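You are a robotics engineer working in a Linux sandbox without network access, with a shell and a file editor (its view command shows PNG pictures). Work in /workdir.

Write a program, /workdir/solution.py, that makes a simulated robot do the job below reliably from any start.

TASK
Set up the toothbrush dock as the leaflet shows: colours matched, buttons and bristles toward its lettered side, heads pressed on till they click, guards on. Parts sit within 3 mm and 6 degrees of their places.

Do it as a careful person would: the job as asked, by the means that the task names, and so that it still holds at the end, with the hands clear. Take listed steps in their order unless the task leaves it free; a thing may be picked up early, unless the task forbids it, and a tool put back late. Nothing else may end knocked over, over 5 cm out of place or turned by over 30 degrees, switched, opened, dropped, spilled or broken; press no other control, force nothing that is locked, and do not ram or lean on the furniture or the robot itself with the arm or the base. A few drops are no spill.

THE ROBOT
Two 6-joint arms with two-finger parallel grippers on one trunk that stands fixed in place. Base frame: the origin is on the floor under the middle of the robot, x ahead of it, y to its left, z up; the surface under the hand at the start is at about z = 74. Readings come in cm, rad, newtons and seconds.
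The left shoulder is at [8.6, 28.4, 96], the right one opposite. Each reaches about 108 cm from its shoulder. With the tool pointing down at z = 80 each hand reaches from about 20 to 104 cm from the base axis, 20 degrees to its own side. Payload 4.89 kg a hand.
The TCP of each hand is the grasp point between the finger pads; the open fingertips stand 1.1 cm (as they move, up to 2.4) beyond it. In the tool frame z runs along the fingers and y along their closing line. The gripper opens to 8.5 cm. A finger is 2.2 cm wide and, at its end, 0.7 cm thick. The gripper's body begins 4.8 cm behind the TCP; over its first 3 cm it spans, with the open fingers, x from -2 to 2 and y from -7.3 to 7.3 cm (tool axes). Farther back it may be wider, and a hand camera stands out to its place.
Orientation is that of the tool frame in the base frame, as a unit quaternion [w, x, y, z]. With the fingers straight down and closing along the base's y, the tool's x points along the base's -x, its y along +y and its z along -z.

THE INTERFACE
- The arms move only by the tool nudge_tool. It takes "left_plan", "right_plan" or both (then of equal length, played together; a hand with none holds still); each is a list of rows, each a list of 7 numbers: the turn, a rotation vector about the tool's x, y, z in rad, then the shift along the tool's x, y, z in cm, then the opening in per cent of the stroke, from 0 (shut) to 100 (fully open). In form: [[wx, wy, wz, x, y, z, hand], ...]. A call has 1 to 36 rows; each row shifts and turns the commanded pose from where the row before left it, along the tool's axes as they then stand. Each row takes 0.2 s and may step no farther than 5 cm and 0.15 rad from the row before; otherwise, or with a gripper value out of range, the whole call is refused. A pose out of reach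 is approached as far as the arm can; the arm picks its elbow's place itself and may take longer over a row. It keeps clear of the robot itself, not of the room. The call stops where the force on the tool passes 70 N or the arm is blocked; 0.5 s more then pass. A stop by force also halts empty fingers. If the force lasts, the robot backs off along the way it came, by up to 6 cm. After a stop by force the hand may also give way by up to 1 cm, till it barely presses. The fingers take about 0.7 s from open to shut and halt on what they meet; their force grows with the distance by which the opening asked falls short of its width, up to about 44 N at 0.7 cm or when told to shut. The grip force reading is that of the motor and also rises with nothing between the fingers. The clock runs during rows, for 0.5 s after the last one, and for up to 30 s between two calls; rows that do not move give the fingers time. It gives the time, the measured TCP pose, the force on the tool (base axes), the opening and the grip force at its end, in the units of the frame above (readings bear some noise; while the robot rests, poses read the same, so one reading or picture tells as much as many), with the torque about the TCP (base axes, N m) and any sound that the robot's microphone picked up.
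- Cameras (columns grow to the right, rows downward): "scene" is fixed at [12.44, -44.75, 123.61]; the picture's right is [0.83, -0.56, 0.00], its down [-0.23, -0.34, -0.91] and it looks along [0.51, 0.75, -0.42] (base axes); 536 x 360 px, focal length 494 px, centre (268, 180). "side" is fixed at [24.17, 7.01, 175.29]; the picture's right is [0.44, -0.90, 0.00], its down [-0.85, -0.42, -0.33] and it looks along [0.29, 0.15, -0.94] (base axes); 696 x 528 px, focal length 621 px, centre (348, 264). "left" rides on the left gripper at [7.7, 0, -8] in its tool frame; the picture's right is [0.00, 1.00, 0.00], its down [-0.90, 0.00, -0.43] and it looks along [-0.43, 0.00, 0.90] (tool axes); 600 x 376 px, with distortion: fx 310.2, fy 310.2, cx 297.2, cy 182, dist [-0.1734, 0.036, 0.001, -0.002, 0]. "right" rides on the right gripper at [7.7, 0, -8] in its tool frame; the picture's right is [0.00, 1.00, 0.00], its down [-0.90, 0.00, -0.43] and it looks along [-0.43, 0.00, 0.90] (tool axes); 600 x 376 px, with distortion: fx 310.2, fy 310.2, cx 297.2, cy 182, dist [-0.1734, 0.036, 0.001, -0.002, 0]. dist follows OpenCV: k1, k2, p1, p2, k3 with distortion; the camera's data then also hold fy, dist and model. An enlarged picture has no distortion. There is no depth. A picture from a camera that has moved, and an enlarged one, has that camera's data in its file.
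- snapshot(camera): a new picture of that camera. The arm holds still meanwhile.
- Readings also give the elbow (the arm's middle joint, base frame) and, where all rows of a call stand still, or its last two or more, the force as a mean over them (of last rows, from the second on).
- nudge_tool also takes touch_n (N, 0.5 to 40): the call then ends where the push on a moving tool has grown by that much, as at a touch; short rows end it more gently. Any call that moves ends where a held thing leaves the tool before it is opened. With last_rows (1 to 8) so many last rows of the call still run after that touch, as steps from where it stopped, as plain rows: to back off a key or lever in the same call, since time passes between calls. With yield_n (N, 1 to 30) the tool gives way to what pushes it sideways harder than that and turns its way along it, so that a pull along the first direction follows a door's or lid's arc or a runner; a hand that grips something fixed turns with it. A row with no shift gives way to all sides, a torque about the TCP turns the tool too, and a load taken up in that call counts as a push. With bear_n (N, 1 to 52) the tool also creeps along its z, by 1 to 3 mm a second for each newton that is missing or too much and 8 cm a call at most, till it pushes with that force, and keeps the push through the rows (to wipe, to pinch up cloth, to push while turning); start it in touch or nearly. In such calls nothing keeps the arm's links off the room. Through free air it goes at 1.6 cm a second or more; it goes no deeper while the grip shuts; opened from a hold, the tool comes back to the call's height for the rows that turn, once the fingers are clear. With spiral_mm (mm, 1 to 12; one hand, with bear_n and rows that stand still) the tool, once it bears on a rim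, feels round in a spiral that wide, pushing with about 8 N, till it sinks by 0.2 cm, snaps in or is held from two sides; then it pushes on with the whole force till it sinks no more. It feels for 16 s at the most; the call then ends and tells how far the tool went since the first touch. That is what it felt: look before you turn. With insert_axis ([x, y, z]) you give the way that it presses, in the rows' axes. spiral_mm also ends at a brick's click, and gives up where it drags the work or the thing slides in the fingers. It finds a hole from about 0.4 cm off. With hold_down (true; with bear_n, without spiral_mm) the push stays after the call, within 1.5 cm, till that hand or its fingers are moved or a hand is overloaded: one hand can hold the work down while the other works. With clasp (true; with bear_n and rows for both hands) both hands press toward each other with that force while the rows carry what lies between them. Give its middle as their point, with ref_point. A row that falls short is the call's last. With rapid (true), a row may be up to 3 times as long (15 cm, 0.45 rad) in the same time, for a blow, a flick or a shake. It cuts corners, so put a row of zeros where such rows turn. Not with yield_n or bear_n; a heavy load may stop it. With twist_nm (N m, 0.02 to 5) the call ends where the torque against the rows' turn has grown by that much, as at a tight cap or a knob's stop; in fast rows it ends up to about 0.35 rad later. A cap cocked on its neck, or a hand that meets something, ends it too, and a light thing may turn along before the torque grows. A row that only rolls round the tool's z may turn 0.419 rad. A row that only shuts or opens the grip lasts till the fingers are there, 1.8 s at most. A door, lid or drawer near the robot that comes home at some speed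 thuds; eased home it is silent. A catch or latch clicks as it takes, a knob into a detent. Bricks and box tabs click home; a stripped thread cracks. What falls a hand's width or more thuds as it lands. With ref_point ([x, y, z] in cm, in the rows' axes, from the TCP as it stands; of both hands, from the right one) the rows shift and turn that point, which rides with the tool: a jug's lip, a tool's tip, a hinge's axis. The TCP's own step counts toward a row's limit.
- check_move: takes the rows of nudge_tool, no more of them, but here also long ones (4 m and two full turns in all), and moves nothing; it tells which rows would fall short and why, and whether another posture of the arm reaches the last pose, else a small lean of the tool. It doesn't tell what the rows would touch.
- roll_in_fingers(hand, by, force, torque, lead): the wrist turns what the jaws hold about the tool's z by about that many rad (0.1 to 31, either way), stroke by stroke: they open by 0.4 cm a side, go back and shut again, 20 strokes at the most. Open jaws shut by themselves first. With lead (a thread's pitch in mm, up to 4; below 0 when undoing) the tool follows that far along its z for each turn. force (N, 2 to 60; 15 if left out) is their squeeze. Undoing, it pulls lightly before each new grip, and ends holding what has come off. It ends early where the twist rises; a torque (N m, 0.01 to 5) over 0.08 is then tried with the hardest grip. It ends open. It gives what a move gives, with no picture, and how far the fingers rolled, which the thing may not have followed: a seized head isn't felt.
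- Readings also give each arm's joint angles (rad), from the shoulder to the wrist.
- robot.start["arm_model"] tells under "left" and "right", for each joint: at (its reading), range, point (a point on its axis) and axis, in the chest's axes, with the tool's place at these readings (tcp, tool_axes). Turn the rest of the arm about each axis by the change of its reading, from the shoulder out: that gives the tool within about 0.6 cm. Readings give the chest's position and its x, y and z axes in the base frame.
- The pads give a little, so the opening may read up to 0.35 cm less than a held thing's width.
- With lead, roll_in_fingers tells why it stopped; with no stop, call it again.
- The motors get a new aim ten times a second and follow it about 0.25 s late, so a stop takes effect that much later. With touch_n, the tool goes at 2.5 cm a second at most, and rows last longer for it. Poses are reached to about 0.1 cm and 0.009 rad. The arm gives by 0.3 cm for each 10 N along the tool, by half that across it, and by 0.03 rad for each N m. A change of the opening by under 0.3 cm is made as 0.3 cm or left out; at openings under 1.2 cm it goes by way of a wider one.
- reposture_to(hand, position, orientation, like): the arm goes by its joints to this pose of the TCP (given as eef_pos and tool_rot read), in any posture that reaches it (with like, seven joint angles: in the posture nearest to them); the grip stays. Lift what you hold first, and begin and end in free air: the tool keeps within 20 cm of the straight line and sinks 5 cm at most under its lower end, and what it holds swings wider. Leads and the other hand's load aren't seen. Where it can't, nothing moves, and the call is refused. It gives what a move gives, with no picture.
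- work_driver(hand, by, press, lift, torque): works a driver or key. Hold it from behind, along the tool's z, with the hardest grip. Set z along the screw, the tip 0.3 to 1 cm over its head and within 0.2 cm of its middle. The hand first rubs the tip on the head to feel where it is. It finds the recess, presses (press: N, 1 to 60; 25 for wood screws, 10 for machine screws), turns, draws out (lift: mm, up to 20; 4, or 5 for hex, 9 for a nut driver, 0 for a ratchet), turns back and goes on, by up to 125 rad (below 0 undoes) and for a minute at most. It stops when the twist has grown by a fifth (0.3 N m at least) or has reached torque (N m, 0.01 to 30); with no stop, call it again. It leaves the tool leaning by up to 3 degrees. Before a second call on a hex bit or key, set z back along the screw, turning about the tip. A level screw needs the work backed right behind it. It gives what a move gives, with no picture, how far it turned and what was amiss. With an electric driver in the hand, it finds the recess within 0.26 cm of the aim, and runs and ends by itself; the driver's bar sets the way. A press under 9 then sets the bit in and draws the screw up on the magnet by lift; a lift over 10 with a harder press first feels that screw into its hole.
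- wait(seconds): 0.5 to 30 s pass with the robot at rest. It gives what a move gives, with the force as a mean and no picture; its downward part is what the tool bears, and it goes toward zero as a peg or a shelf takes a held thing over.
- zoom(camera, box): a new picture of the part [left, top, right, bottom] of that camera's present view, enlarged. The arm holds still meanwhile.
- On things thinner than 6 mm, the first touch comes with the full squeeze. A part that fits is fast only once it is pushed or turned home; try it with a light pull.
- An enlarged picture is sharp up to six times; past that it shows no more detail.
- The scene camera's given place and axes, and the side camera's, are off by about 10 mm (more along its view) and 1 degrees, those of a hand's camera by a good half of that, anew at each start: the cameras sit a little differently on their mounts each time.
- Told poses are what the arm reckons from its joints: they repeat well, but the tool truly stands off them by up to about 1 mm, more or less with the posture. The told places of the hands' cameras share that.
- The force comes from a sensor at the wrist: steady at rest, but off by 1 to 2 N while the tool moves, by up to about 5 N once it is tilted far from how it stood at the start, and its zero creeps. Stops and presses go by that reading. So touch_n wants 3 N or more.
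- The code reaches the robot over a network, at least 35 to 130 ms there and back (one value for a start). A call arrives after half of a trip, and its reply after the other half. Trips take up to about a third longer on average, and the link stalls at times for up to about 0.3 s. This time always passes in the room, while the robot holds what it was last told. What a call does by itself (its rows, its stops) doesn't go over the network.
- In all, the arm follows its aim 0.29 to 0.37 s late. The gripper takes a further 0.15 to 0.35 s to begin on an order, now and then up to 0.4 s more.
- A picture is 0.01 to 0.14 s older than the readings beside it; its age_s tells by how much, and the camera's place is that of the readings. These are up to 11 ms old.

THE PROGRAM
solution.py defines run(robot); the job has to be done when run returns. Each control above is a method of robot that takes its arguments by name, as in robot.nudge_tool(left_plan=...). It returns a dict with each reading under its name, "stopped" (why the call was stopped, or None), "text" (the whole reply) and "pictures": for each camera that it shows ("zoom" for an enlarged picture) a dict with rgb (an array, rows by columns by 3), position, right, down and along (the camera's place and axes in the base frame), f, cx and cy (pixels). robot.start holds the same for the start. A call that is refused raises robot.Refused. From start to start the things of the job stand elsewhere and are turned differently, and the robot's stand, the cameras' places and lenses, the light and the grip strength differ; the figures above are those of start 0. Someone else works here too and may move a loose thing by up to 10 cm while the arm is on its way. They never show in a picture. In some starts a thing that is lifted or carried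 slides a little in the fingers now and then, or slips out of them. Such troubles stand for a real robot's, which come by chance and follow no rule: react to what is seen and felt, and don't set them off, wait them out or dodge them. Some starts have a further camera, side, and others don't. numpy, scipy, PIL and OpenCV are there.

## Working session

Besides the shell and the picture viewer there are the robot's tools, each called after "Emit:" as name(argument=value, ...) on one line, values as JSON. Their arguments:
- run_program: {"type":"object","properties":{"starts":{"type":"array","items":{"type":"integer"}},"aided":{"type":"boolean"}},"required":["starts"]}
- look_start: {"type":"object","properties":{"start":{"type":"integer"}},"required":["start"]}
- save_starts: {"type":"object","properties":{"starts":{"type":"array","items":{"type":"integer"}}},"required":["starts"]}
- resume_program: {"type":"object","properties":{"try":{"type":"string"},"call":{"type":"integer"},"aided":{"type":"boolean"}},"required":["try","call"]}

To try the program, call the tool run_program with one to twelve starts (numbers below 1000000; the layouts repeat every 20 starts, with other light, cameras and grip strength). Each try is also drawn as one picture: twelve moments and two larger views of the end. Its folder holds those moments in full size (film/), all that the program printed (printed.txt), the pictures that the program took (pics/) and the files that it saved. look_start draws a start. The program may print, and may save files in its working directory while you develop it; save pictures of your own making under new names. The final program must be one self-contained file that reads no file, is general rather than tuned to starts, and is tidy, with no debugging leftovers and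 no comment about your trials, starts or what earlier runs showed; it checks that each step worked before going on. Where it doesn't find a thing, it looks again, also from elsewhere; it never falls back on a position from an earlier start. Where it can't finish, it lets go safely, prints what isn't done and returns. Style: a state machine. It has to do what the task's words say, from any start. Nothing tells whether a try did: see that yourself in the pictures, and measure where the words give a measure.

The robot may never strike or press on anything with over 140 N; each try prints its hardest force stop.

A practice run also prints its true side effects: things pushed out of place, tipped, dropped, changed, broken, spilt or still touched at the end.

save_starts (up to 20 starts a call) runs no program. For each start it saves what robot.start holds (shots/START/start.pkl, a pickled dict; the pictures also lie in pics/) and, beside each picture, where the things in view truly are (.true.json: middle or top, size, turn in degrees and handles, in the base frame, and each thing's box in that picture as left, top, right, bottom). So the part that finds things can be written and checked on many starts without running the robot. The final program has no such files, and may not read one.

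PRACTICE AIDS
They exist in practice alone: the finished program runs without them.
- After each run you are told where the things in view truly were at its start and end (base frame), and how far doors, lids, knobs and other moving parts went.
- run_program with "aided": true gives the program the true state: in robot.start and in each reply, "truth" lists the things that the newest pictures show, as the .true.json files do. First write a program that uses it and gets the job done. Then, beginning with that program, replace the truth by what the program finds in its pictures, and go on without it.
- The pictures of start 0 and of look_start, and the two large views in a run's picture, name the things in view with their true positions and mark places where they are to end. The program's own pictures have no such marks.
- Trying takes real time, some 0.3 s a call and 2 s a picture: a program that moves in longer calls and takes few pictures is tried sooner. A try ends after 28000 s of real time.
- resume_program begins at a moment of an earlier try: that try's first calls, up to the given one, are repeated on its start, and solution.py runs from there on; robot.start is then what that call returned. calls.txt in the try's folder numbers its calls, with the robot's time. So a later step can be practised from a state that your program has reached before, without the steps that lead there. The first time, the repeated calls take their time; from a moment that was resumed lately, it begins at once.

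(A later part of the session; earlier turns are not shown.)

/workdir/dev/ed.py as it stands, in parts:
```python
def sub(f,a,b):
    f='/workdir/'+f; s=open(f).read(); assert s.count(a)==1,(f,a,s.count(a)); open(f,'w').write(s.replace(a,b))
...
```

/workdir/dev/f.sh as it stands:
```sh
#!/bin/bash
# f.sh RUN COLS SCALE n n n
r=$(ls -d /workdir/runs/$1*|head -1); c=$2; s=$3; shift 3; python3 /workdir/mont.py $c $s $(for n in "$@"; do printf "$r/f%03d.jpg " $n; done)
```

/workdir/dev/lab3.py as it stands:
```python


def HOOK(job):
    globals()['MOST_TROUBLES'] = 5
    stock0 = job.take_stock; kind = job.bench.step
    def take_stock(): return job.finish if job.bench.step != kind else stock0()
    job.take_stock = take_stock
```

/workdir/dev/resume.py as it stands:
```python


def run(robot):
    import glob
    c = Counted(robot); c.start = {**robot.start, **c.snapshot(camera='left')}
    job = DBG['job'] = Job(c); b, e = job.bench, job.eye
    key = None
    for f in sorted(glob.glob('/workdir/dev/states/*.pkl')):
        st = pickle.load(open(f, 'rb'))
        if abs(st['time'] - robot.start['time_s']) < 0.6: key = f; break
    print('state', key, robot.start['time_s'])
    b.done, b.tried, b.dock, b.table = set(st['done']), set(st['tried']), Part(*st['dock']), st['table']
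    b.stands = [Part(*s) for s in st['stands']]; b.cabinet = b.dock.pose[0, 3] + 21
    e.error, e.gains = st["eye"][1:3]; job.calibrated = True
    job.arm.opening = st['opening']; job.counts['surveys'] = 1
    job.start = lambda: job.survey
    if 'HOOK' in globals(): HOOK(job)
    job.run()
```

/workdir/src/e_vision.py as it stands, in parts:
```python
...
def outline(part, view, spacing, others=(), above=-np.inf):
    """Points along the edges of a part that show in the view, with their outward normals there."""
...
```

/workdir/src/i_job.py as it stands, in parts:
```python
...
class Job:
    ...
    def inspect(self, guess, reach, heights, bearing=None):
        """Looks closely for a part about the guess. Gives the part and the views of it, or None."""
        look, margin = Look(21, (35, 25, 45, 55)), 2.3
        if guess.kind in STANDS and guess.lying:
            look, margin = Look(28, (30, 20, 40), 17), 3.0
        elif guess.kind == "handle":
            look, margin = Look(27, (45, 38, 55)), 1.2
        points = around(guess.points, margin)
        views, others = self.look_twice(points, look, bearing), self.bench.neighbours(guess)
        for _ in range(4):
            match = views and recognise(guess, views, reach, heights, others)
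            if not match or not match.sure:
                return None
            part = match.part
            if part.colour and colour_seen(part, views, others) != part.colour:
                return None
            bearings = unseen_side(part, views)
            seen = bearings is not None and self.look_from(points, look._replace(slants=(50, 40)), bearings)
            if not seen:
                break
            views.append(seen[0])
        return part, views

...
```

```bash
cd /workdir && cut -c1-210 runs/033_start101/log.txt | head -150
```

```text
state /workdir/dev/states/025_start101_540.pkl 1267.2
[1 t1267 cpu1] survey
[18 t1292 cpu1] find_dock
   #1 dock_at dock [54.03 23.92 77.56] y90.1 t0.0 d[-0.02 -0.01 -0.  ] e0.90 ev592 | T[0.07 0.08 0.04] y-270 t0
[22 t1306 cpu6] check
[22 t1306 cpu6] take_stock
   #2 recognise head [57.81 19.12 73.72] y34.1 t0.0 d[ 0.6   0.77 -0.54] e0.10 ev-11 BAD | T[-0.85 -0.27 -0.41] y-254 t44
   #3 recognise head [51.48 -2.03 75.47] y-159.2 t103.0 d[-1.15 -0.64 -0.08] e0.35 ev66 BAD | T[ 6.57 24.59  2.32] y-254 t44
   #4 recognise head [63.44 41.05 79.8 ] y-17.3 t100.8 d[-2.7  -6.14  4.05] e0.22 ev36 BAD | T[ -6.85 -25.69  -1.81] y-254 t44
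   #5 recognise head [ 93.41 -10.46  74.24] y-118.3 t14.4 d[-1.21 -1.39 -0.19] e-0.02 ev-76 BAD | T[-35.29  30.14  -0.75] y-254 t44
   #6 recognise head [ 99.61 -11.46  79.81] y20.7 t100.5 d[ 2.45 -2.1   4.08] e0.05 ev-95 BAD | T[-43.22  34.06  -1.84] y-254 t44
   #7 recognise head [ 94.   -10.21  79.03] y99.9 t97.5 d[ 1.08 -0.9   3.46] e-0.00 ev-90 BAD | T[-40.32  30.26  -1.22] y-254 t44
   #8 recognise head [ 49.25 -24.71  75.09] y-97.1 t94.8 d[ 0.06 -0.1  -0.32] e0.11 ev8 BAD | T[ 4.34 42.87  2.56] y-254 t44
   #9 recognise head [65.38 42.39 76.3 ] y5.2 t92.1 d[-1.11 -6.71  1.07] e0.22 ev43 BAD | T[ -8.44 -19.63   1.17] y-254 t44
   #10 recognise head [52.18 -2.29 74.25] y-105.7 t8.8 d[-0.72 -1.97 -0.09] e0.07 ev-40 BAD | T[ 4.73 21.97 -0.86] y-254 t44
[52 t1433 cpu57] search_dock
   #11 search_dock head [44.01 25.8  77.67] y134.9 t3.3 d[-21.46  -0.92   0.09] e0.06 ev-27 BAD | T[ 1.23 -1.61 11.86] y90 t0
   #12 search_dock head [57.78 15.96 75.22] y-110.5 t92.1 d[-6.26 -6.7  -3.28] e0.25 ev133 BAD | T[-0.56 -0.73  2.22] y-254 t44
   #13 search_dock head [57.94 16.32 74.53] y-75.6 t42.2 d[-11.15 -12.42   1.08] e0.19 ev240 BAD | T[-0.1   0.39 -0.33] y-254 t44
[62 t1463 cpu123] take_stock
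   #14 recognise head [57.95 16.28 74.55] y106.0 t44.4 d[-0.03  0.35 -0.36] e0.75 ev292 | T[-0.07  0.04  0.02] y-254 t44
   #15 recognise head [57.95 16.28 74.55] y106.0 t44.4 d[-0.03  0.35 -0.36] e0.25 ev292 BAD | T[-0.07  0.04  0.02] y-254 t44
take_stock: no head is found
[69 t1520 cpu139] recover
[69 t1520 cpu139] survey
[87 t1560 cpu139] find_dock
   #16 dock_at dock [54.03 23.91 77.56] y89.9 t0.0 d[ 0.01 -0.01 -0.  ] e0.91 ev600 | T[0.07 0.09 0.04] y-270 t0
[91 t1572 cpu142] check
[91 t1572 cpu142] take_stock
   #17 recognise head [57.83 19.05 74.17] y30.7 t0.0 d[ 0.87  1.43 -0.09] e0.09 ev-14 BAD | T[-0.87 -0.18 -0.86] y-254 t44
   #18 recognise head [67.04 48.43 74.97] y-13.3 t83.5 d[ 0.09 -5.6   0.43] e0.33 ev43 BAD | T[ -9.72 -25.7    1.8 ] y-254 t44
   #19 recognise head [66.43 31.   74.7 ] y-18.8 t97.6 d[ 0.1   0.36 -0.9 ] e0.28 ev71 BAD | T[ -9.65 -15.7    3.14] y-254 t44
   #20 recognise head [59.21 29.22 74.41] y-134.8 t0.0 d[-1.69 -1.24  0.15] e0.05 ev-54 BAD | T[ -1.81 -10.01  -1.09] y-254 t44
   #21 recognise head [52.29 -8.23 74.75] y-79.8 t0.0 d[ 0.34 -0.21  0.49] e0.10 ev3 BAD | T[ 4.91 27.46 -1.43] y-254 t44
   #22 recognise head [74.6   1.7  74.37] y8.8 t0.0 d[1.38 0.2  0.12] e0.13 ev-1 BAD | T[-17.63  17.3   -1.06] y-254 t44
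   #23 recognise head [57.91 16.53 74.72] y153.5 t13.3 d[-0.88  1.33  0.31] e0.30 ev100 BAD | T[ 0.38  2.42 -1.25] y-254 t44
   #24 recognise head [ 50.13 -10.7   75.53] y-53.7 t99.3 d[-0.83 -1.41 -0.16] e0.27 ev56 BAD | T[ 6.4  26.09  2.4 ] y-254 t44
   #25 recognise head [ 47.88 -22.71  74.43] y63.2 t0.0 d[-1.71  1.78  0.17] e0.12 ev-100 BAD | T[ 9.21 41.47 -1.11] y-254 t44
   #26 recognise head [92.15 43.27 78.77] y-67.2 t95.1 d[-4.99 -4.71  3.64] e0.01 ev-136 BAD | T[-31.64 -22.45  -1.41] y-254 t44
   #27 recognise head [53.02 -3.37 73.56] y-2.0 t0.0 d[ 0.78 -0.62 -0.7 ] e0.10 ev1 BAD | T[ 3.97 22.37 -0.25] y-254 t44
   #28 recognise head [57.74 14.59 77.42] y139.5 t81.7 d[-0.73  3.19  2.93] e0.19 ev64 BAD | T[-0.07  0.73 -0.69] y-254 t44
   #29 recognise head [65.9  42.47 75.3 ] y-7.2 t85.8 d[-0.73 -6.61  0.58] e0.21 ev36 BAD | T[ -8.82 -19.72   1.66] y-254 t44
[150 t1766 cpu191] search_dock
   #30 search_dock head [44.05 25.55 77.68] y133.7 t1.1 d[-21.45  -0.88   0.11] e0.09 ev-37 BAD | T[ 1.21 -1.61 11.84] y90 t0
   #31 search_dock head [58.03 15.88 74.63] y103.4 t68.1 d[-6.82 -7.08 -2.34] e0.24 ev122 BAD | T[-0.01 -0.32  1.28] y-254 t44
   #32 search_dock head [57.89 16.27 74.61] y-78.5 t44.2 d[-11.23 -12.33   1.07] e0.17 ev245 BAD | T[-0.04  0.34 -0.32] y-254 t44
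[159 t1794 cpu243] take_stock
   #33 recognise head [57.95 16.25 74.58] y106.4 t44.0 d[ 0.02  0.26 -0.3 ] e0.75 ev291 | T[-0.06  0.08 -0.02] y-254 t44
   #34 recognise head [57.95 16.25 74.58] y106.4 t44.0 d[ 0.02  0.26 -0.3 ] e0.25 ev291 BAD | T[-0.06  0.08 -0.02] y-254 t44
take_stock: no head is found
[166 t1850 cpu260] recover
[166 t1850 cpu260] survey
[184 t1889 cpu260] find_dock
   #35 dock_at dock [54.03 23.92 77.56] y89.9 t0.0 d[ 0.    0.01 -0.  ] e0.91 ev569 | T[0.07 0.08 0.04] y-270 t0
[188 t1901 cpu263] check
[188 t1901 cpu263] take_stock
   #36 recognise head [64.31 35.56 79.03] y180.0 t101.2 d[-2.11 -6.13  3.32] e0.23 ev22 BAD | T[ -7.44 -20.2   -1.08] y-254 t44
   #37 recognise head [66.99 49.54 75.13] y-131.3 t101.7 d[ 0.35 -4.98 -0.32] e0.29 ev20 BAD | T[ -9.9  -26.85   2.56] y-254 t44
   #38 recognise head [ 49.6  -10.07  73.95] y166.3 t90.2 d[-1.14 -1.46 -0.71] e0.38 ev62 BAD | T[ 6.95 25.39  2.94] y-254 t44
   #39 recognise head [62.09 28.6  74.11] y149.9 t0.0 d[-1.85 -1.27 -0.15] e-0.03 ev-74 BAD | T[-4.64 -9.73 -0.79] y-254 t44
   #40 recognise head [66.23 40.77 74.55] y-60.5 t94.8 d[ 0.    2.75 -0.44] e0.30 ev62 BAD | T[ -9.55 -18.08   2.68] y-254 t44
   #41 recognise head [57.84 17.3  73.89] y5.3 t8.1 d[ 0.11  0.26 -0.43] e0.17 ev-6 BAD | T[-0.36  1.49 -0.51] y-254 t44
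   #42 recognise head [64.75 32.79 77.72] y-11.7 t96.9 d[-1.67 -3.33  2.19] e0.27 ev51 BAD | T[ -7.88 -17.51   0.05] y-254 t44
   #43 recognise head [52.   -2.26 74.66] y-138.2 t12.1 d[-0.5  -1.9   0.26] e0.12 ev-22 BAD | T[ 5.75 22.15 -1.21] y-254 t44
   #44 recognise head [57.66 14.56 77.42] y23.2 t81.6 d[-0.77  3.18  2.98] e0.19 ev74 BAD | T[-0.03  0.74 -0.75] y-254 t44
   #45 recognise head [59.19 29.31 74.26] y-139.6 t0.0 d[-1.73 -1.37 -0.  ] e0.04 ev-64 BAD | T[ -1.77 -10.13  -0.94] y-254 t44
   #46 recognise head [56.77 53.99 75.72] y35.1 t99.7 d[-2.61 -0.53  0.4 ] e0.32 ev21 BAD | T[ -3.27 -35.22   1.84] y-254 t44
   #47 recognise head [51.4  -2.4  75.63] y66.1 t102.7 d[0.41 1.16 0.07] e0.35 ev76 BAD | T[ 2.11 21.46  2.17] y-254 t44
[239 t2107 cpu345] search_dock
   #48 search_dock head [43.79 22.9  77.41] y-45.8 t2.3 d[-21.32  -3.76  -0.16] e0.07 ev-32 BAD | T[ 1.09  1.25 12.12] y90 t0
   #49 search_dock head [57.83 16.12 74.94] y116.7 t64.6 d[-6.89 -6.9  -1.79] e0.17 ev128 BAD | T[ 0.05 -0.51  0.73] y-254 t44
   #50 search_dock head [57.94 16.29 74.47] y-79.2 t45.6 d[-11.18 -12.26   0.88] e0.16 ev245 BAD | T[-0.09  0.25 -0.13] y-254 t44
[248 t2136 cpu426] take_stock
   #51 recognise head [57.95 16.27 74.55] y105.2 t44.3 d[-0.02  0.2  -0.15] e0.74 ev288 | T[-0.07  0.05  0.02] y-254 t44
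   #52 recognise head [57.95 16.27 74.55] y105.2 t44.3 d[-0.02  0.2  -0.15] e0.25 ev288 BAD | T[-0.07  0.05  0.02] y-254 t44
take_stock: no head is found
[255 t2196 cpu447] recover
[255 t2196 cpu447] survey
[272 t2235 cpu447] find_dock
   #53 dock_at dock [54.05 23.9  77.56] y90.0 t0.0 d[ 0.02 -0.02  0.  ] e0.91 ev598 | T[0.05 0.1  0.04] y-270 t0
[276 t2248 cpu451] check
[276 t2248 cpu451] take_stock
   #54 recognise head [56.42 19.73 74.41] y4.9 t12.2 d[-0.17  0.83  0.02] e0.15 ev9 BAD | T[-0.08 -0.33 -0.96] y-254 t44
   #55 recognise head [51.43 -2.22 75.27] y-147.3 t100.7 d[-1.23 -0.58 -0.12] e0.36 ev64 BAD | T[ 6.65 24.78  2.36] y-254 t44
   #56 recognise head [91.44 -8.34 74.62] y90.3 t0.0 d[-1.51  1.36  0.36] e-0.00 ev-96 BAD | T[-34.24  27.14  -1.3 ] y-254 t44
   #57 recognise head [64.72 40.71 77.74] y-4.3 t92.0 d[-1.72 -6.36  2.52] e0.23 ev31 BAD | T[ -7.83 -25.48  -0.29] y-254 t44
   #58 recognise head [ 97.28 -14.54  77.91] y11.9 t84.3 d[-0.97  1.87  3.35] e0.04 ev-94 BAD | T[-39.75  29.82  -1.11] y-254 t44
   #59 recognise head [103.39 -14.26  77.33] y68.8 t78.9 d[ 4.27 -3.03  3.2 ] e0.01 ev-87 BAD | T[-42.76  31.89  -0.96] y-254 t44
   #60 recognise head [97.65 -8.35 74.86] y91.1 t0.0 d[-1.55  1.85  0.61] e0.01 ev-93 BAD | T[-40.45  27.15  -1.55] y-254 t44
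   #61 recognise head [51.97 -2.28 74.68] y-89.6 t13.3 d[ 0.18 -2.06  0.26] e0.15 ev-8 BAD | T[ 5.33 22.31 -1.2 ] y-254 t44
   #62 recognise head [ 49.57 -24.98  74.95] y-75.7 t91.8 d[ 0.51 -0.25 -0.27] e0.12 ev3 BAD | T[ 4.13 42.81  2.51] y-254 t44
[307 t2354 cpu490] search_dock
   #63 search_dock head [43.36 25.05 77.68] y89.9 t1.4 d[-21.87  -1.4    0.12] e0.10 ev-56 BAD | T[ 1.62 -1.08 11.84] y90 t0
   #64 search_dock head [57.87 15.83 74.64] y85.4 t86.8 d[-6.21 -6.8  -3.51] e0.26 ev108 BAD | T[-0.65 -0.59  2.45] y-254 t44
   #65 search_dock head [57.94 16.3  74.5 ] y-78.4 t44.6 d[-11.2  -12.28   0.95] e0.16 ev249 BAD | T[-0.09  0.29 -0.2 ] y-254 t44
[316 t2384 cpu574] take_stock
   #66 recognise head [57.95 16.26 74.6 ] y106.9 t44.1 d[-0.03  0.22 -0.17] e0.73 ev286 | T[-0.06  0.07 -0.03] y-254 t44
   #67 recognise head [57.95 16.26 74.6 ] y106.9 t44.1 d[-0.03  0.22 -0.17] e0.25 ev286 BAD | T[-0.06  0.07 -0.03] y-254 t44
take_stock: no head is found
[323 t2445 cpu597] recover
[323 t2445 cpu597] survey
[341 t2487 cpu597] find_dock
   #68 dock_at dock [54.03 23.92 77.56] y90.0 t0.0 d[-0.03  0.02 -0.  ] e0.90 ev597 | T[0.07 0.08 0.04] y-270 t0
[345 t2499 cpu601] check
[345 t2499 cpu601] take_stock
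   #69 recognise head [57.81 19.01 74.16] y-6.0 t0.0 d[ 0.58  1.51 -0.09] e0.11 ev-11 BAD | T[-0.83 -0.01 -0.85] y-254 t44
   #70 recognise head [67.08 47.71 74.49] y32.1 t98.9 d[ 0.33 -6.29 -1.18] e0.25 ev17 BAD | T[ -9.96 -25.01   3.42] y-254 t44
   #71 recognise head [65.98 32.03 75.86] y-0.8 t91.2 d[-0.61  1.48  0.71] e0.23 ev62 BAD | T[ -8.94 -16.81   1.53] y-254 t44
   #72 recognise head [59.17 28.88 73.98] y-71.0 t0.0 d[-1.48 -1.62 -0.28] e0.04 ev-46 BAD | T[-2.01 -9.63 -0.66] y-254 t44
   #73 recognise head [52.26 -8.16 74.82] y-52.8 t0.0 d[ 0.49 -0.14  0.56] e0.10 ev1 BAD | T[ 4.77 27.39 -1.51] y-254 t44
   #74 recognise head [74.47  1.68 74.48] y9.6 t0.0 d[1.26 0.18 0.22] e0.14 ev-1 BAD | T[-17.5   17.32  -1.17] y-254 t44
   #75 recognise head [52.75 -4.04 74.15] y165.0 t0.0 d[ 1.31  1.47 -0.1 ] e0.07 ev-43 BAD | T[ 4.7  23.03 -0.84] y-254 t44
   #76 recognise head [91.62 43.32 79.16] y-62.2 t101.8 d[-5.06 -4.85  3.6 ] e0.02 ev-109 BAD | T[-31.34 -22.27  -1.36] y-254 t44
   #77 recognise head [52.62 -2.65 74.36] y-15.6 t0.0 d[0.41 0.08 0.1 ] e0.11 ev-5 BAD | T[ 4.34 21.67 -1.05] y-254 t44
   #78 recognise head [ 50.09 -23.88  74.08] y12.6 t7.9 d[ 1.11  1.02 -0.26] e0.06 ev-100 BAD | T[ 6.39 42.73 -0.69] y-254 t44
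   #79 recognise head [49.54 -9.78 74.13] y162.5 t91.0 d[-1.19 -0.48 -0.55] e0.37 ev86 BAD | T[ 6.76 25.17  2.79] y-254 t44
   #80 recognise head [57.73 14.28 77.78] y66.8 t79.7 d[-0.75  3.37  3.42] e0.17 ev44 BAD | T[-0.05  1.04 -1.18] y-254 t44
   #81 recognise head [64.68 35.62 77.8 ] y-18.2 t100.7 d[-1.46 -6.08  2.05] e0.23 ev32 BAD | T[ -8.09 -20.25   0.19] y-254 t44
[403 t2720 cpu680] search_dock
   #82 search_dock head [43.33 24.9  77.77] y90.8 t4.8 d[-21.74  -1.29   0.18] e0.08 ev-49 BAD | T[ 1.51 -1.22 11.78] y90 t0
   #83 search_dock head [57.87 15.96 75.27] y-78.1 t94.7 d[-6.61 -6.75 -3.39] e0.25 ev127 BAD | T[-0.22 -0.67  2.33] y-254 t44
   #84 search_dock head [57.93 16.25 74.56] y-79.2 t45.3 d[-11.19 -12.32   0.97] e0.17 ev246 BAD | T[-0.08  0.3  -0.23] y-254 t44
[412 t2751 cpu752] take_stock
   #85 recognise head [57.95 16.27 74.54] y105.9 t44.4 d[-0.01  0.26 -0.26] e0.75 ev289 | T[-0.06  0.05  0.03] y-254 t44
   #86 recognise head [57.95 16.27 74.54] y105.9 t44.4 d[-0.01  0.26 -0.26] e0.25 ev289 BAD | T[-0.06  0.05  0.03] y-254 t44
take_stock: no head is found
[419 t2810 cpu773] recover
[419 t2810 cpu773] give_up
[419 t2810 cpu773] let_down
[419 t2810 cpu773] finish
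Not done: the guard at the blue socket is not in its place.
Not done: the guard at the green socket is not in its place.
Not done: the guard at the orange socket is not in its place.
Not done: the guard at the purple socket is not in its place.
Not done: the head at the green socket is not in its place.
```

```bash
cd /workdir && cat src/e_vision.py; dev/f.sh 033 1 0.8 15
```

```text
# -------------------------------------------------------------------------------------- vision

# Hue from, to, and the saturation at which a colour begins to count and counts fully.
TINTS = {"blue": (190, 240, 0.3, 0.48), "green": (90, 170, 0.15, 0.35), "orange": (5, 32, 0.45, 0.65),
         "purple": (258, 320, 0.15, 0.35), "yellow": (48, 70, 0.3, 0.5), "wood": (22, 46, 0.22, 0.32),
         "pale blue": (190, 240, 0.08, 0.2), "pale green": (90, 170, 0.06, 0.15),
         "pale orange": (5, 42, 0.1, 0.25), "pale purple": (258, 320, 0.06, 0.15)}

# The play of a fit: how far a thing may shift (cm) and turn (rad) from where it is expected.
LEVEL = np.array([1, 1, 1, 1e-4, 1e-4, 0.3])
LOOSE = np.array([1, 1, 1, 0.2, 0.2, 0.2])
SLIDING = np.array([1, 1, 0.002, 1e-4, 1e-4, 0.3])
HELD_FAST = np.array([0.04, 0.05, 0.05, 0.004, 0.006, 1e-4])
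HELD_SLID = np.array([0.04, 0.05, 0.5, 0.02, 0.1, 1e-4])
HELD_ASKEW = np.array([0.3, 0.1, 0.3, 0.05, 0.2, 1e-4])

Outline = namedtuple("Outline", "points normals colours")


class Match(namedtuple("Match", "part evidence edges colours")):
    """A part as fitted to views, and how well they bear it out."""

    @property
    def good(self):
        return self.edges > 0.42

    @property
    def sure(self):
        """Small parts, and a head that lies, are easily taken for a rim or the like."""
        if self.part.kind == "head":
            return self.edges > (0.53 if self.part.lying else 0.42) and self.colours > 0.62
        return self.edges > (0.42 if self.part.kind == "handle" else 0.56)


def sample(image, pixels):
    pixels = pixels.astype(np.float32)
    return cv2.remap(image, pixels[..., 0], pixels[..., 1], cv2.INTER_LINEAR,
                     borderMode=cv2.BORDER_REPLICATE)


def camera_pose(picture):
    axes = np.column_stack([picture[key] for key in ("right", "down", "along")])
    return frame(picture["position"], Rotation.from_matrix(axes).as_matrix())


class Eye:
    """The left hand's camera, with what is known of its mount and its colour cast."""

    def __init__(self, robot, arm):
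        self.robot, self.arm = robot, arm
        self.lens = robot.start["pictures"]["left"]
        self.mount = inv(arm.pose) @ camera_pose(self.lens)
        self.error, self.gains, self.pictures = np.eye(4), np.full(3, 1 / 255, np.float32), 1

    def picture(self, points=None, held=None):
        """A view enlarged round the points, or of all that the camera sees."""
        size = np.array(self.lens["rgb"].shape[1::-1])
        low, high = np.zeros(2), size
        if points is not None:
            local = placed(inv(self.arm.pose @ self.mount @ self.error), points)
            flat = np.clip(local[:, :2] / np.maximum(local[:, 2:], 1), -1.2, 1.2)
            square, (k1, k2) = (flat ** 2).sum(1, keepdims=True), self.lens["dist"][:2]
            pixels = flat * (1 + k1 * square + k2 * square ** 2) * self.lens["f"]
            pixels += (self.lens["cx"], self.lens["cy"])
            half = size / 2 * np.clip((np.ptp(pixels, axis=0) / size).max(), 1 / 6, 1)
            middle = np.clip((pixels.min(0) + pixels.max(0)) / 2, half, size - half)
            low, high = middle - half, middle + half
        box = [int(round(value)) for value in (*low, *high)]
        view = View(self.robot.zoom(camera="left", box=box)["pictures"]["zoom"], self.arm.gap, held, self)
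        self.pictures += 1
        self.mount = self.mount @ twist(untwist(inv(self.arm.pose @ self.mount) @ view.told) / self.pictures)
        return view

    def balance(self, views):
        """Takes the brightest pale things in the views as white."""
        pixels = np.vstack([cv2.medianBlur(view.raw, 5)[::3, ::3].reshape(-1, 3) for view in views])
        pixels = pixels[pixels.max(1) < 250]
        pale = pixels.min(1)
        self.gains = (1 / np.median(pixels[pale >= np.percentile(pale, 98)], 0)).astype(np.float32)

    def calibrate(self, dock, views):
        """Finds how the camera sits on its mount from views of the dock. Gives the misfit that is left."""
        marks = np.array([piece.points.mean(0) for piece in dock.shape])
        for reach, heights in ((1.8, (-0.8, 0, 0.8)), (0.8, (-0.4, 0, 0.4)), *[(0.3, (0,))] * 3):
            matches = [locate([dock], [view], reach, heights, LEVEL) for view in views]
            seen = [(view, view.project(placed(match.part.pose, marks)))
                    for view, match in zip(views, matches) if match.edges > 0.72]
            if len(seen) < 4:
                return np.inf
            error, pose = self.error, dock.pose

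            def misfit(step):
                self.error = error @ twist(step[:6])
                dock.pose = pose @ twist([*step[6:9], 0, 0, step[9]])
                return np.ravel([(view.project(placed(dock.pose, marks)) - pixels) / view.scale(pose[:3, 3])
                                 for view, pixels in seen])

            left = misfit(least_squares(misfit, np.zeros(10), loss="soft_l1", f_scale=0.02).x)
        return np.sqrt((left ** 2).mean())


class View:
    """An undistorted picture with the place that it was taken from."""

    def __init__(self, picture, gap, held, eye):
        self.raw, self.f, self.centre = picture["rgb"], picture["f"], np.array([picture["cx"], picture["cy"]])
        self.told, self.gap, self.held, self.eye = camera_pose(picture), gap, held, eye

    @property
    def camera(self):
        return self.told @ self.eye.error

    @property
    def tool(self):
        return self.told @ inv(self.eye.mount)

    @cached_property
    def rgb(self):
        return cv2.GaussianBlur(self.raw * self.eye.gains, (0, 0), 0.7 + self.f / 2500)

    @cached_property
    def hsv(self):
        return cv2.split(cv2.cvtColor(self.rgb, cv2.COLOR_RGB2HSV))

    def project(self, points):
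        camera = self.camera
        local = (points - camera[:3, 3]) @ camera[:3, :3]
        return local[..., :2] / np.maximum(local[..., 2:], 0.5) * self.f + self.centre

    def slopes(self, points):
        """Pixels that the points move for each cm along x, y and z."""
        return (self.project(points[:, None] + 0.01 * np.eye(3)) - self.project(points)[:, None]) / 0.01

    def scale(self, points):
        """Pixels to the cm at the points."""
        camera = self.camera
        return self.f / np.maximum((points - camera[:3, 3]) @ camera[:3, 2], 1)

    def contains(self, pixels):
        return ((pixels > 3) & (pixels < np.array(self.raw.shape[1::-1]) - 4)).all(-1)

    @lru_cache(24)
    def tint(self, colour):
        """How well each pixel fits a colour, from 0 to 1."""
        hue, saturation, value = self.hsv
        if colour == "white":
            return ramp(saturation, 0.35, 0.15) * ramp(value, 0.15, 0.3)
        low, high, weak, strong = TINTS[colour]
        return (ramp(hue, low - 4, low) * ramp(hue, high + 4, high) * ramp(saturation, weak, strong)
                * ramp(value, 0.05, 0.12))

    @lru_cache(20)
    def grain(self, blur):
        """The direction of the edges at a blur, as cosine and sine of twice their angle."""
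        dy, dx = np.gradient(cv2.GaussianBlur(self.rgb, (0, 0), blur * 0.7) * blur, axis=(0, 1))
        terms = np.dstack([(dx * dx - dy * dy).sum(2), (2 * dx * dy).sum(2), (dx * dx + dy * dy).sum(2)])
        terms = cv2.GaussianBlur(terms, (0, 0), blur * 0.7)
        return terms[..., :2] / (terms[..., 2:] + 0.025 ** 2)

    def clutter(self, point):
        """How much each pixel lies on a sharp edge, for things as far off as the point."""
        blur = max(0.06 * self.scale(point), 0.7)
        fine, coarse = (cv2.GaussianBlur(self.rgb, (0, 0), size * blur) for size in (1, 2.5))
        sharp = norm(fine - coarse, axis=2) / (norm(coarse, axis=2) + 0.2)
        return ramp(cv2.dilate(sharp, disc(2 * blur)), 0.015, 0.04)

    def hand(self):
        """The fingers and what they hold, as (pose, piece) pairs."""
        tool = self.tool
        pieces = [(tool @ turn("z", side), piece) for side in (0, 180) for piece in finger(round(self.gap, 1))]
        return pieces + ([(tool @ self.held.pose, piece) for piece in self.held.shape] if self.held else [])


@lru_cache(None)
def finger(gap):
    return [Piece(block(*box)) for box in hand_boxes(gap)[:4]]


def hidden(points, eye, pose, piece, margin):
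    """Which of the points the piece, grown by the margin, hides from the eye."""
    normals = piece.planes[:, :3] @ pose[:3, :3].T
    height = (points - pose[:3, 3]) @ normals.T + piece.planes[:, 3] - margin
    climb = (eye - points) @ normals.T
    crossing = -height / np.where(abs(climb) < 1e-9, 1e-9, climb)
    enters = np.where(climb <= -1e-9, crossing, 0).max(1)
    return np.maximum(enters, 0) < np.where(climb > -1e-9, crossing, 1).min(1)


def outline(part, view, spacing, others=(), above=-np.inf):
    """Points along the edges of a part that show in the view, with their outward normals there."""
    points, normals, colours = [], [], []
    for piece in part.shape:
        corners = placed(part.pose, piece.points)
        pixels = view.project(corners)
        first = cv2.convexHull(pixels.astype(np.float32), returnPoints=False)[:, 0]
        second = np.roll(first, -1)
        sides = pixels[second] - pixels[first]
        ends = np.r_[0, np.cumsum(norm(sides, axis=1))]
        count = int(np.clip(ends[-1] / view.scale(corners.mean(0)) / spacing, 8, 12 / spacing))
        at = np.interp((np.arange(count) + 0.5) / count * ends[-1], ends, np.arange(len(ends)))
        side, share = at.astype(int), (at % 1)[:, None]
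        points.append(corners[first[side]] * (1 - share) + corners[second[side]] * share)
        normals.append(unit(sides[side][:, ::-1] * (1, -1)))
        colours += [piece.colour or ""] * count
    points, normals, eye = np.vstack(points), np.vstack(normals), view.camera[:3, 3]
    shown = view.contains(view.project(points)) & (points[:, 2] > above)
    solids = [(part.pose, piece, -0.015) for piece in part.shape]
    solids += [(pose, piece, 0.06) for pose, piece in view.hand()]
    solids += [(other.pose, piece, 0.06) for other in others for piece in other.shape]
    for pose, piece, margin in solids:
        if piece.planes is not None and shown.any():
            shown[shown] = ~hidden(points[shown], eye, pose, piece, margin)
    return Outline(points[shown], normals[shown], np.array(colours)[shown])


def agreement(view, line, blur, shifts=np.zeros((1, 3))):
    """How well the view bears out an outline, for each of the shifts: evidence, edges and colour."""
    if len(line.points) < 8:
        return np.zeros((3, len(shifts)))
    scale = np.median(view.scale(line.points))
    pixels = view.project(line.points)[:, None] + shifts @ view.slopes(line.points)
    x, y = line.normals.T
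    grain = view.grain(round(max(float(blur * scale), 0.8), 1))
    edges = (sample(grain, pixels) * np.c_[x * x - y * y, 2 * x * y][:, None]).sum(2)
    inside = pixels - line.normals[:, None] * max(0.1 * scale, 2)
    colours = np.vstack([sample(view.tint(colour), inside[line.colours == colour])
                         for colour in set(line.colours.tolist()) - {""}] or [0 * edges])
    return np.array([(edges - 0.3).sum(0) + 0.5 * (colours - 0.5).sum(0), edges.mean(0), colours.mean(0)])


def edge_offsets(view, line, reach):
    """Pixels from each point of an outline to the edge near it, and how clear that edge is."""
    steps = np.arange(-np.ceil(reach) - 1, np.ceil(reach) + 1.1, 0.5)
    profile = sample(view.rgb, view.project(line.points)[:, None] + steps[:, None] * line.normals[:, None])
    strength = norm(profile[:, 2:] - profile[:, :-2], axis=2)
    steps, middle = steps[2:-2], strength[:, 1:-1]
    peaks = (middle >= strength[:, :-2]) & (middle > strength[:, 2:])
    best = (middle * peaks * np.exp(-(steps / reach) ** 2)).argmax(1)
    rows = np.arange(len(best))
    before, top, after = (strength[rows, best + n] for n in range(3))
    nudge = 0.25 * (after - before) / np.maximum(2 * top - before - after, 1e-6)
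    return steps[best] + np.clip(nudge, -0.25, 0.25), peaks[rows, best] * ramp(top, 0.008, 0.03)


def refine(part, views, play, basis=None, **sight):
    """Draws a part onto the edges in the views.

    The play is along the axes of the basis, which by default stands level in the middle of the part.
    """
    basis = frame(part.middle) if basis is None else basis
    start, total = part.pose, np.zeros(6)
    for reach in (0.2, 0.15, 0.1, 0.07, 0.05, 0.04):
        rows, offsets, weights = [np.zeros((0, 6))], [], []
        for view in views:
            line = outline(part, view, 0.1, **sight)
            if len(line.points):
                scale = view.scale(line.points)
                offset, weight = edge_offsets(view, line, max(reach * np.median(scale), 2))
                slope = (view.slopes(line.points) * line.normals[:, None]).sum(2) / scale[:, None]
                moment = np.cross(line.points - basis[:3, 3], slope)
                rows.append(np.c_[slope @ basis[:3, :3], moment @ basis[:3, :3]])
                offsets += list(offset / scale)
                weights += list(weight)
        rows, offsets, step = np.vstack(rows), np.array(offsets), np.zeros(6)
        for _ in range(4):
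            weight = np.array(weights) / (1 + ((offsets - rows @ step) / (reach / 3)) ** 2) ** 2
            weighed = rows.T * weight * 30 / max(len(rows), 30) / 0.015 ** 2
            stiffness = 1 / np.square(play)
            step = np.linalg.solve(weighed @ rows + np.diag(stiffness), weighed @ offsets - stiffness * total)
        total += step
        part = part.at(basis @ twist(total) @ inv(basis) @ start)
    scores = np.array([agreement(view, outline(part, view, 0.1, **sight), 0.03)[:, 0] for view in views])
    evidences, edges, colours = scores.T
    return Match(part, evidences.sum(), (edges.mean() + edges.min()) / 2, colours.mean())


def locate(guesses, views, reach, heights, play, basis=None, **sight):
    """The best match for any of the guesses, moved by up to the reach and to any of the heights."""
    step = max(reach / 10, 0.08)
    across = np.arange(-round(reach / step), round(reach / step) + 1) * step
    shifts = np.array(list(product(across, across, heights))) @ (np.eye(3) if basis is None else basis[:3, :3].T)
    found = []
    for guess in guesses:
        score = sum(agreement(view, outline(guess, view, 0.2, **sight), 0.7 * step, shifts)[0] for view in views)
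        found.append((score.max(), guess.at(frame(shifts[score.argmax()]) @ guess.pose)))
    found.sort(key=lambda entry: -entry[0])
    return max((refine(part, views, play, basis, **sight) for _, part in found[:4]), key=evidence)


def evidence(match):
    return match.evidence


def spun(part):
    return [part.at(part.pose @ turn("z", angle)) for angle in range(0, 360, 15)]


def rest_poses(guess):
    """The ways in which a part may rest about the guess, as (guesses, play, how unlikely it is)."""
    def resting(attitude, turns):
        parts = [guess.at(turn("z", angle) @ attitude) for angle in turns]
        return [part.at(frame([*(guess.middle - part.middle)[:2], guess.floor - part.floor]) @ part.pose)
                for part in parts]

    if guess.kind == "ring":
        return [(resting(np.eye(4), [0]), LOOSE * (1, 1, 1, 0.15, 0.15, 1e-3), 0),
                (resting(turn("y", 90), range(0, 180, 15)), LOOSE, 5)]
    if guess.kind == "guard":
        return [(resting(attitude, range(0, span, 15)), LEVEL, doubt) for attitude, span, doubt in
                ((np.eye(4), 180, 0), (turn("x", 180), 180, 17), (turn("x", 90), 360, 0), (turn("y", 90), 360, 0))]
    if guess.upright:
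        leaning = [part for tilt in (5, 10) for angle in range(0, 360, 45)
                   for part in resting(turn("y", tilt) @ turn("z", -angle), [angle])]
        return [(spun(guess.at(frame(guess.pose[:3, 3]))), LEVEL, 0), (leaning, LOOSE, 12)]
    changes, rolls = np.r_[-10:11:5], range(0, 360, 90 if guess.kind == "head" else 360)
    return [([part for change, roll in product(changes, rolls)
              for part in resting(turn("y", tilt + change) @ turn("z", roll), bearing + changes)], LOOSE, 0)
            for bearing, tilt in ((guess.bearing, guess.tilt), (guess.bearing + 180, 180 - guess.tilt))]


def hollowness(guard, views):
    """How much the end that is taken for a guard's mouth looks open (above zero) or closed."""
    edge = np.array([(x, y, 0) for x, y in product(np.linspace(-1, 1, 7), repeat=2) if max(abs(x), abs(y)) == 1])
    total = 0
    for view in views:
        if unit(guard.pose[:3, 3] - view.camera[:3, 3]) @ guard.pose[:3, 2] > 0.3:
            inside, rim = (sample(view.hsv[2], view.project(placed(guard.pose, edge * size))[None]) + 1e-3
                           for size in ((0.6, 0.45, 0), (0.93, 0.78, 0)))
            total += abs(np.log(inside / rim)).mean() - 0.34
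    return total


def recognise(guess, views, reach, heights, others):
    """The best match for a part that rests about the guess, in whatever way."""
    sight = dict(others=others, above=guess.floor + 2.5 if guess.kind == "handle" and guess.upright else -np.inf)
    lengthwise = 0.3
    if guess.kind in STANDS and guess.lying:  # it may be propped on something
        reach, heights, lengthwise = 2.4, (-0.3, 0.3, 1.0, 1.8, 3.3), 4
    matches = []
    for guesses, play, doubt in rest_poses(guess):
        match = locate(guesses, views, reach, heights, play, **sight)
        if guess.kind in STANDS:
            basis = frame(match.part.middle, match.part.pose[:3, :3])
            slides = np.arange(-lengthwise, lengthwise + 0.01, 0.1)
            match = max(match, locate(spun(match.part), views, 0.16, slides, play, basis, **sight), key=evidence)
        matches.append((match.evidence - doubt * len(views), match))
    best = max(matches, key=lambda entry: entry[0])[1]
    if guess.kind == "guard" and best.part.lying:
        other_way = refine(guess.at(best.part.pose @ shift(z=2.35) @ turn("x", 180)), views, LEVEL, **sight)
        return max(best, other_way, key=lambda match: hollowness(match.part, views))
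    return best


def colour_seen(part, views, others):
    """Which of the four colours a handle or ring shows most of."""
    def share(colour):
        painted = Part(part.kind, "pale " + colour, part.pose)
        return sum(agreement(view, outline(painted, view, 0.2, others), 0.03)[2, 0] for view in views)

    return max(COLOURS, key=share)


def squared(held, height):
    """A part in the tool frame as the fingers leave it that close at a height: midway and flat to the pads."""
    place = placed(held.pose, height * UP)
    if held.round_at(height) and abs(held.pose[1, 2]) < 0.7:
        closing = unit(held.pose[1, :3] * (1, 1, 0))
    else:
        closing = np.eye(3)[abs(held.pose[1, :3]).argmax()] * np.sign(max(held.pose[1, :3], key=abs))
    swing = twist([0, 0, 0, *np.cross(held.pose[:3, :3] @ closing, (0, 1, 0))])
    held = held.at(frame(place) @ swing @ frame(-place) @ held.pose)
    sides = held.section(height)[:, 1]
    return held.at(shift(y=-(sides.min() + sides.max()) / 2) @ held.pose)


def in_fingers(held, height, views, trusted=False):
    """The best match for a part that was held thus in the tool frame, and whether it has moved since.

    The views have to give the same place for the camera. A trusted pose is only touched up.
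    """
    tool = views[0].tool
    part = held.at(tool @ held.pose)
    axis = part.pose[:3, 2]
    across = unit(np.cross(tool[:3, 1], axis))
    basis = frame(placed(part.pose, height * UP), np.c_[across, np.cross(axis, across), axis])

    def tipped(pitches, rocks):
        return [part.at(basis @ turn("y", pitch) @ turn("x", rock) @ inv(basis) @ part.pose)
                for pitch in pitches for rock in rocks]

    best = fast = refine(part, views, HELD_FAST, basis)
    if not trusted:
        slides = np.arange(-4.5 if held.kind == "handle" else -1.8, 0.9, 0.06)
        slid = locate(tipped(range(-6, 7), (0,)), views, 0, slides, HELD_SLID, basis)
        if slid.edges > fast.edges + 0.06 and slid.evidence > fast.evidence + 6 * len(views):
            best = slid
    if best.edges < 0.55 and len(views) > 1:
        askew = locate(tipped(range(-32, 33, 4), (-3, 0, 3)), views, 0.8, np.arange(-1.2, 1.3, 0.15), HELD_ASKEW, basis)
        if askew.edges > best.edges + 0.12:
            best = askew
    return best, best is not fast
```

View /workdir/m.png

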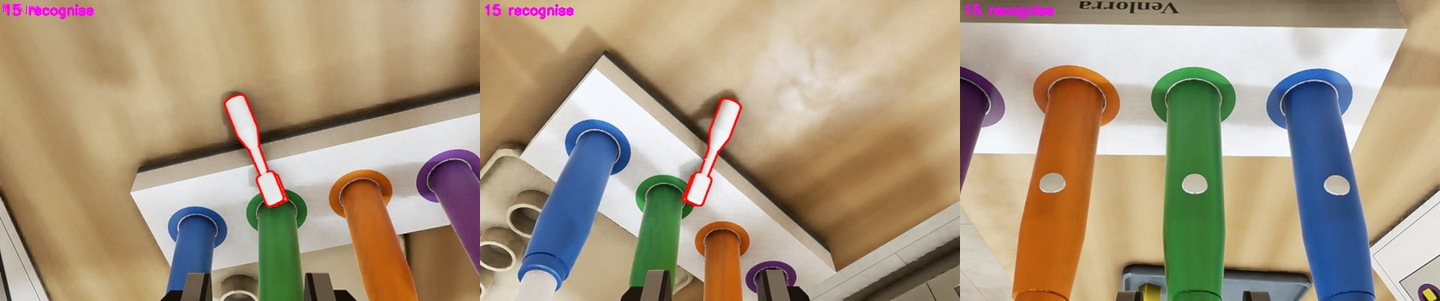

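```bash
cd /workdir && python3 - <<'E'
exec(open('dev/ed.py').read())
sub('src/i_job.py',"""            if not seen:
                break
            views.append(seen[0])""","""            if not seen or part.lying and mostly_hidden(part, seen[0], others):
                break
            views.append(seen[0])""")
sub('src/e_vision.py',"""def agreement(view, line,""","""def mostly_hidden(part, view, others):
    return len(outline(part, view, 0.2, others).points) < len(outline(part, view, 0.2).points) / 2


def agreement(view, line,""")
E
./build.sh dev/debug.py dev/resume.py dev/lab3.py; sed -i "s/'MOST_TROUBLES'\] = 5/'MOST_TROUBLES'] = 3/" dev/lab3.py; ./build.sh dev/debug.py dev/resume.py dev/lab3.py
```

```text
(no output)
```

Emit:
resume_program(try="025_start101", call=540, aided=true)

```text
start 101: the program ran to its end; ended at 1804 s after 176 calls; force stops 0; side effects: none; picture: runs/034_start101/film.png
truly, at the start (base frame, cm): toothbrush dock middle [54.1, 24.0, 75.8], turned -180.0 degrees; blue toothbrush handle middle [62.8, 39.7, 82.7], turned -90.0 degrees; blue marker ring middle [52.4, 44.4, 75.0], turned -69.0 degrees; bristle guard middle [54.6, -24.9, 75.7], turned 50.0 degrees; green toothbrush handle middle [62.8, 50.9, 82.7], turned -90.0 degrees; green marker ring middle [58.6, 39.8, 75.0], turned -85.0 degrees; bristle guard middle [53.0, -6.1, 75.7], turned -127.0 degrees; orange toothbrush handle middle [62.8, 34.1, 82.7], turned -90.0 degrees; orange marker ring middle [57.2, 60.9, 74.4], turned -65.0 degrees; bristle guard middle [50.1, -21.4, 75.7], turned 165.0 degrees; purple toothbrush handle middle [62.8, 45.3, 82.7], turned -90.0 degrees; purple marker ring middle [50.4, 38.3, 75.0], turned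 175.0 degrees; bristle guard middle [51.1, -10.0, 75.7], turned 162.0 degrees; brush head middle [64.2, -7.2, 78.4], turned -96.0 degrees; brush head middle [63.6, -12.5, 78.4], turned -96.0 degrees; brush head middle [63.1, -17.9, 78.4], turned -96.0 degrees
truly, at the end (base frame, cm): toothbrush dock middle [54.1, 24.0, 75.8], turned -180.0 degrees; blue toothbrush handle middle [63.1, 24.1, 83.3], turned 179.0 degrees; blue marker ring middle [63.1, 24.1, 89.1], turned -70.0 degrees; bristle guard middle [54.6, -24.9, 75.7], turned 50.0 degrees; green toothbrush handle middle [57.1, 24.1, 83.3], turned 180.0 degrees; green marker ring middle [57.1, 24.0, 89.1], turned -85.0 degrees; bristle guard middle [53.0, -6.1, 75.7], turned -127.0 degrees; orange toothbrush handle middle [51.1, 24.0, 83.3], turned 178.0 degrees; orange marker ring middle [51.2, 24.0, 89.1], turned -93.0 degrees; bristle guard middle [50.1, -21.4, 75.7], turned 165.0 degrees; purple toothbrush handle middle [45.0, 23.9, 83.3], turned 180.0 degrees; purple marker ring middle [45.1, 23.9, 89.1], turned 175.0 degrees; bristle guard middle [51.1, -10.0, 75.7], turned 162.0 degrees; brush head middle [45.0, 24.1, 93.3], turned 180.0 degrees; brush head middle [51.1, 24.2, 93.3], turned 179.0 degrees; brush head middle [57.1, 24.2, 93.3], turned -180.0 degrees
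```

```bash
cd /workdir && cut -c1-200 runs/034_start101/log.txt | grep -v "recognise.*BAD" | tail -90
```

```text
state /workdir/dev/states/025_start101_540.pkl 1267.2
[1 t1267 cpu1] survey
[18 t1292 cpu1] find_dock
   #1 dock_at dock [54.02 23.93 77.56] y90.0 t0.0 d[-0.03 -0.   -0.  ] e0.91 ev595 | T[0.08 0.07 0.04] y-270 t0
[22 t1305 cpu6] check
[22 t1305 cpu6] take_stock
[54 t1430 cpu49] search_dock
   #11 search_dock head [43.82 25.45 77.48] y132.4 t2.1 d[-21.57  -1.12  -0.1 ] e0.06 ev-29 BAD | T[ 1.35 -1.41 12.05] y90 t0
   #12 search_dock head [57.84 16.12 74.86] y-66.6 t93.9 d[-6.16 -6.55 -3.76] e0.27 ev113 BAD | T[-0.66 -0.88  2.7 ] y-254 t44
   #13 search_dock head [57.9  16.25 74.64] y-79.0 t45.2 d[-11.2  -12.34   1.06] e0.18 ev247 BAD | T[-0.05  0.31 -0.31] y-254 t44
[63 t1459 cpu122] take_stock
   #14 recognise head [57.95 16.23 74.56] y105.7 t44.4 d[ 0.01  0.22 -0.33] e0.75 ev293 | T[-0.07  0.09  0.02] y-254 t44
[70 t1518 cpu132] choose
   head cost 61.3 gap 3.1 tool [57.82 16.68 76.84] y-74.2 t20.0 rel [ 1.22 -0.    1.99]
[70 t1518 cpu133] approach
   #15 approach head [57.95 16.26 74.56] y105.8 t44.4 d[-0.01  0.02 -0.  ] e0.83 ev152 | T[-0.06  0.07  0.02] y-254 t44
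[77 t1544 cpu134] pick
   gap 1.48 held [ 1.26  0.   -2.03] y179.4 t64.1
[83 t1555 cpu134] carry
   to None [61.94 65.41 75.39] y15.8 t90.0 cost 41.7
[86 t1575 cpu134] put_down
   stop stopped in row 24 (left hand): the force on the tool changed by as much as  [60.98, 67.44, 76.67] [0.3, 1.2, 1.5]
[90 t1584 cpu134] take_stock
take_stock: no head is found
[94 t1594 cpu142] recover
[94 t1594 cpu142] survey
[111 t1629 cpu143] find_dock
   #17 dock_at dock [54.04 23.91 77.56] y90.0 t0.0 d[ 0.02 -0.02 -0.  ] e0.95 ev628 | T[0.06 0.09 0.04] y-270 t0
[115 t1641 cpu147] check
[115 t1641 cpu147] take_stock
   #18 recognise head [61.64 65.35 74.66] y-179.4 t84.5 d[-0.43  0.61  0.01] e0.74 ev232 | T[-0.04  0.09 -0.08] y-254 t86
   #19 recognise head [61.7  65.34 74.61] y111.5 t83.8 d[-0.29  0.58 -0.04] e0.73 ev357 | T[-0.18  0.12 -0.02] y-254 t86
   #20 recognise head [61.63 65.34 74.66] y107.3 t84.5 d[-0.32  0.59 -0.03] e0.72 ev456 | T[-0.15  0.11 -0.03] y-254 t86
[123 t1683 cpu182] choose
   head cost 36.5 gap 2.8 tool [59.53 72.42 76.57] y-73.5 t45.0 rel [3.88 0.   6.57]
[123 t1683 cpu183] approach
   #21 approach head [61.59 65.29 74.66] y107.2 t84.5 d[-0.04 -0.04  0.  ] e0.92 ev147 | T[-0.11  0.15 -0.03] y-254 t86
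[128 t1710 cpu184] pick
   gap 1.2 held [ 3.82 -0.   -6.56] y-180.0 t39.3
[134 t1719 cpu184] carry
   to None [49.   68.8  73.96] y90.0 t0.0 cost 27.9
[135 t1726 cpu184] put_down
   stop stopped in row 23 (left hand): the force on the tool changed by as much as  [48.98, 67.51, 81.45] [-1.5, -2.1, 0.4]
[139 t1736 cpu184] take_stock
   #22 recognise head [48.95 68.62 73.93] y89.6 t0.0 d[-0.05 -0.08 -0.03] e0.54 ev164 | T[0.05 0.08 0.09] y-270 t0
[143 t1748 cpu186] choose
   head cost 0.6 gap 2.8 tool [48.95 68.62 81.73] y-90.4 t0.0 rel [ 0.  -0.   7.8]
[143 t1748 cpu186] approach
   #23 approach head [48.93 68.62 73.93] y89.5 t0.0 d[-0.02  0.   -0.  ] e0.79 ev122 | T[0.07 0.08 0.09] y-270 t0
[148 t1757 cpu186] pick
   gap 1.2 held [-0.04  0.   -7.86] y-180.0 t0.1
[154 t1766 cpu186] carry
   to green [57.04 23.91 89.46] y90.0 t0.0 cost 0.4
[156 t1776 cpu186] insert
   #24 held head [56.8  23.82 93.66] y89.6 t0.2 d[-0.02 -0.   -0.02] e0.55 ev62 | T[0.1  0.08 0.15] y90 t0
       in tool [-0.04 -0.02 -7.88] y-180.0 t0.0
   #25 measure_seat green ringed handle [57.06 24.   75.16] y90.0 t0.0 d[ 0.02  0.09 -0.  ] e0.64 ev60
   #26 held head [57.08 24.04 93.67] y90.1 t0.4 d[-0.03 -0.   -0.02] e0.53 ev59 | T[0.12 0.08 0.15] y-270 t0
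       in tool [-0.05 -0.03 -7.88] y-180.0 t0.0
   #27 measure_seat green ringed handle [57.06 24.   75.16] y90.0 t0.0 d[ 0.02  0.09 -0.  ] e0.65 ev62
   seated tool 97.34003152090254
   stop stopped in row 19 (left hand): the force on the tool changed by as much as  [57.2, 23.96, 98.48] [0.2, 0.4, -0.2]
[160 t1783 cpu187] press
   heard snap [57.22, 23.99, 97.29] [-1.3, 0.6, 21.2]
[175 t1802 cpu187] finish
Not done: the guard at the blue socket is not in its place.
Not done: the guard at the green socket is not in its place.
Not done: the guard at the orange socket is not in its place.
Not done: the guard at the purple socket is not in its place.
```

Emit:
resume_program(try="026_start40", call=361, aided=true)

```text
start 40: the program ran to its end; ended at 2283 s after 410 calls; force stops 0; side effects: none; picture: runs/035_start40/film.png
truly, at the start (base frame, cm): toothbrush dock middle [53.1, 22.4, 75.8], turned -3.0 degrees; blue toothbrush handle middle [59.2, 48.6, 82.7], turned -96.0 degrees; blue marker ring middle [46.8, 53.5, 75.0], turned -128.0 degrees; bristle guard middle [60.2, -3.5, 75.7], turned -143.0 degrees; green toothbrush handle middle [60.3, 59.7, 82.7], turned -96.0 degrees; green marker ring middle [56.0, 53.3, 75.0], turned -102.0 degrees; bristle guard middle [51.9, 2.4, 75.7], turned 1.0 degrees; orange toothbrush handle middle [58.6, 43.0, 82.7], turned -96.0 degrees; orange marker ring middle [58.4, 71.8, 74.4], turned -109.0 degrees; bristle guard middle [55.1, -5.6, 75.7], turned -169.0 degrees; purple toothbrush handle middle [59.8, 54.1, 82.7], turned -96.0 degrees; purple marker ring middle [51.5, 52.8, 75.0], turned 138.0 degrees; bristle guard middle [60.1, 2.9, 75.7], turned -58.0 degrees; brush head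 middle [64.5, 3.7, 78.4], turned -89.0 degrees; brush head middle [64.7, -1.7, 78.4], turned -89.0 degrees; brush head middle [64.8, -7.1, 78.4], turned -89.0 degrees
truly, at the end (base frame, cm): toothbrush dock middle [53.1, 22.4, 75.8], turned -3.0 degrees; blue toothbrush handle middle [44.0, 22.9, 83.3], turned -4.0 degrees; blue marker ring middle [44.0, 22.8, 89.1], turned -133.0 degrees; bristle guard middle [60.3, -3.7, 75.7], turned -144.0 degrees; green toothbrush handle middle [50.1, 22.6, 83.3], turned -5.0 degrees; green marker ring middle [50.2, 22.6, 89.1], turned -105.0 degrees; bristle guard middle [52.1, 2.3, 75.7], turned 1.0 degrees; orange toothbrush handle middle [56.1, 22.3, 83.3], turned -4.0 degrees; orange marker ring middle [56.1, 22.2, 89.1], turned -174.0 degrees; bristle guard middle [55.2, -5.8, 75.7], turned -169.0 degrees; purple toothbrush handle middle [62.1, 22.0, 83.3], turned -4.0 degrees; purple marker ring middle [62.1, 21.9, 89.1], turned 104.0 degrees; bristle guard middle [60.3, 2.7, 75.7], turned -59.0 degrees; brush head middle [58.4, 16.9, 74.8], turned 86.0 degrees; brush head middle [62.0, 21.7, 93.3], turned -3.0 degrees; brush head middle [56.1, 22.1, 93.3], turned -3.0 degrees
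```

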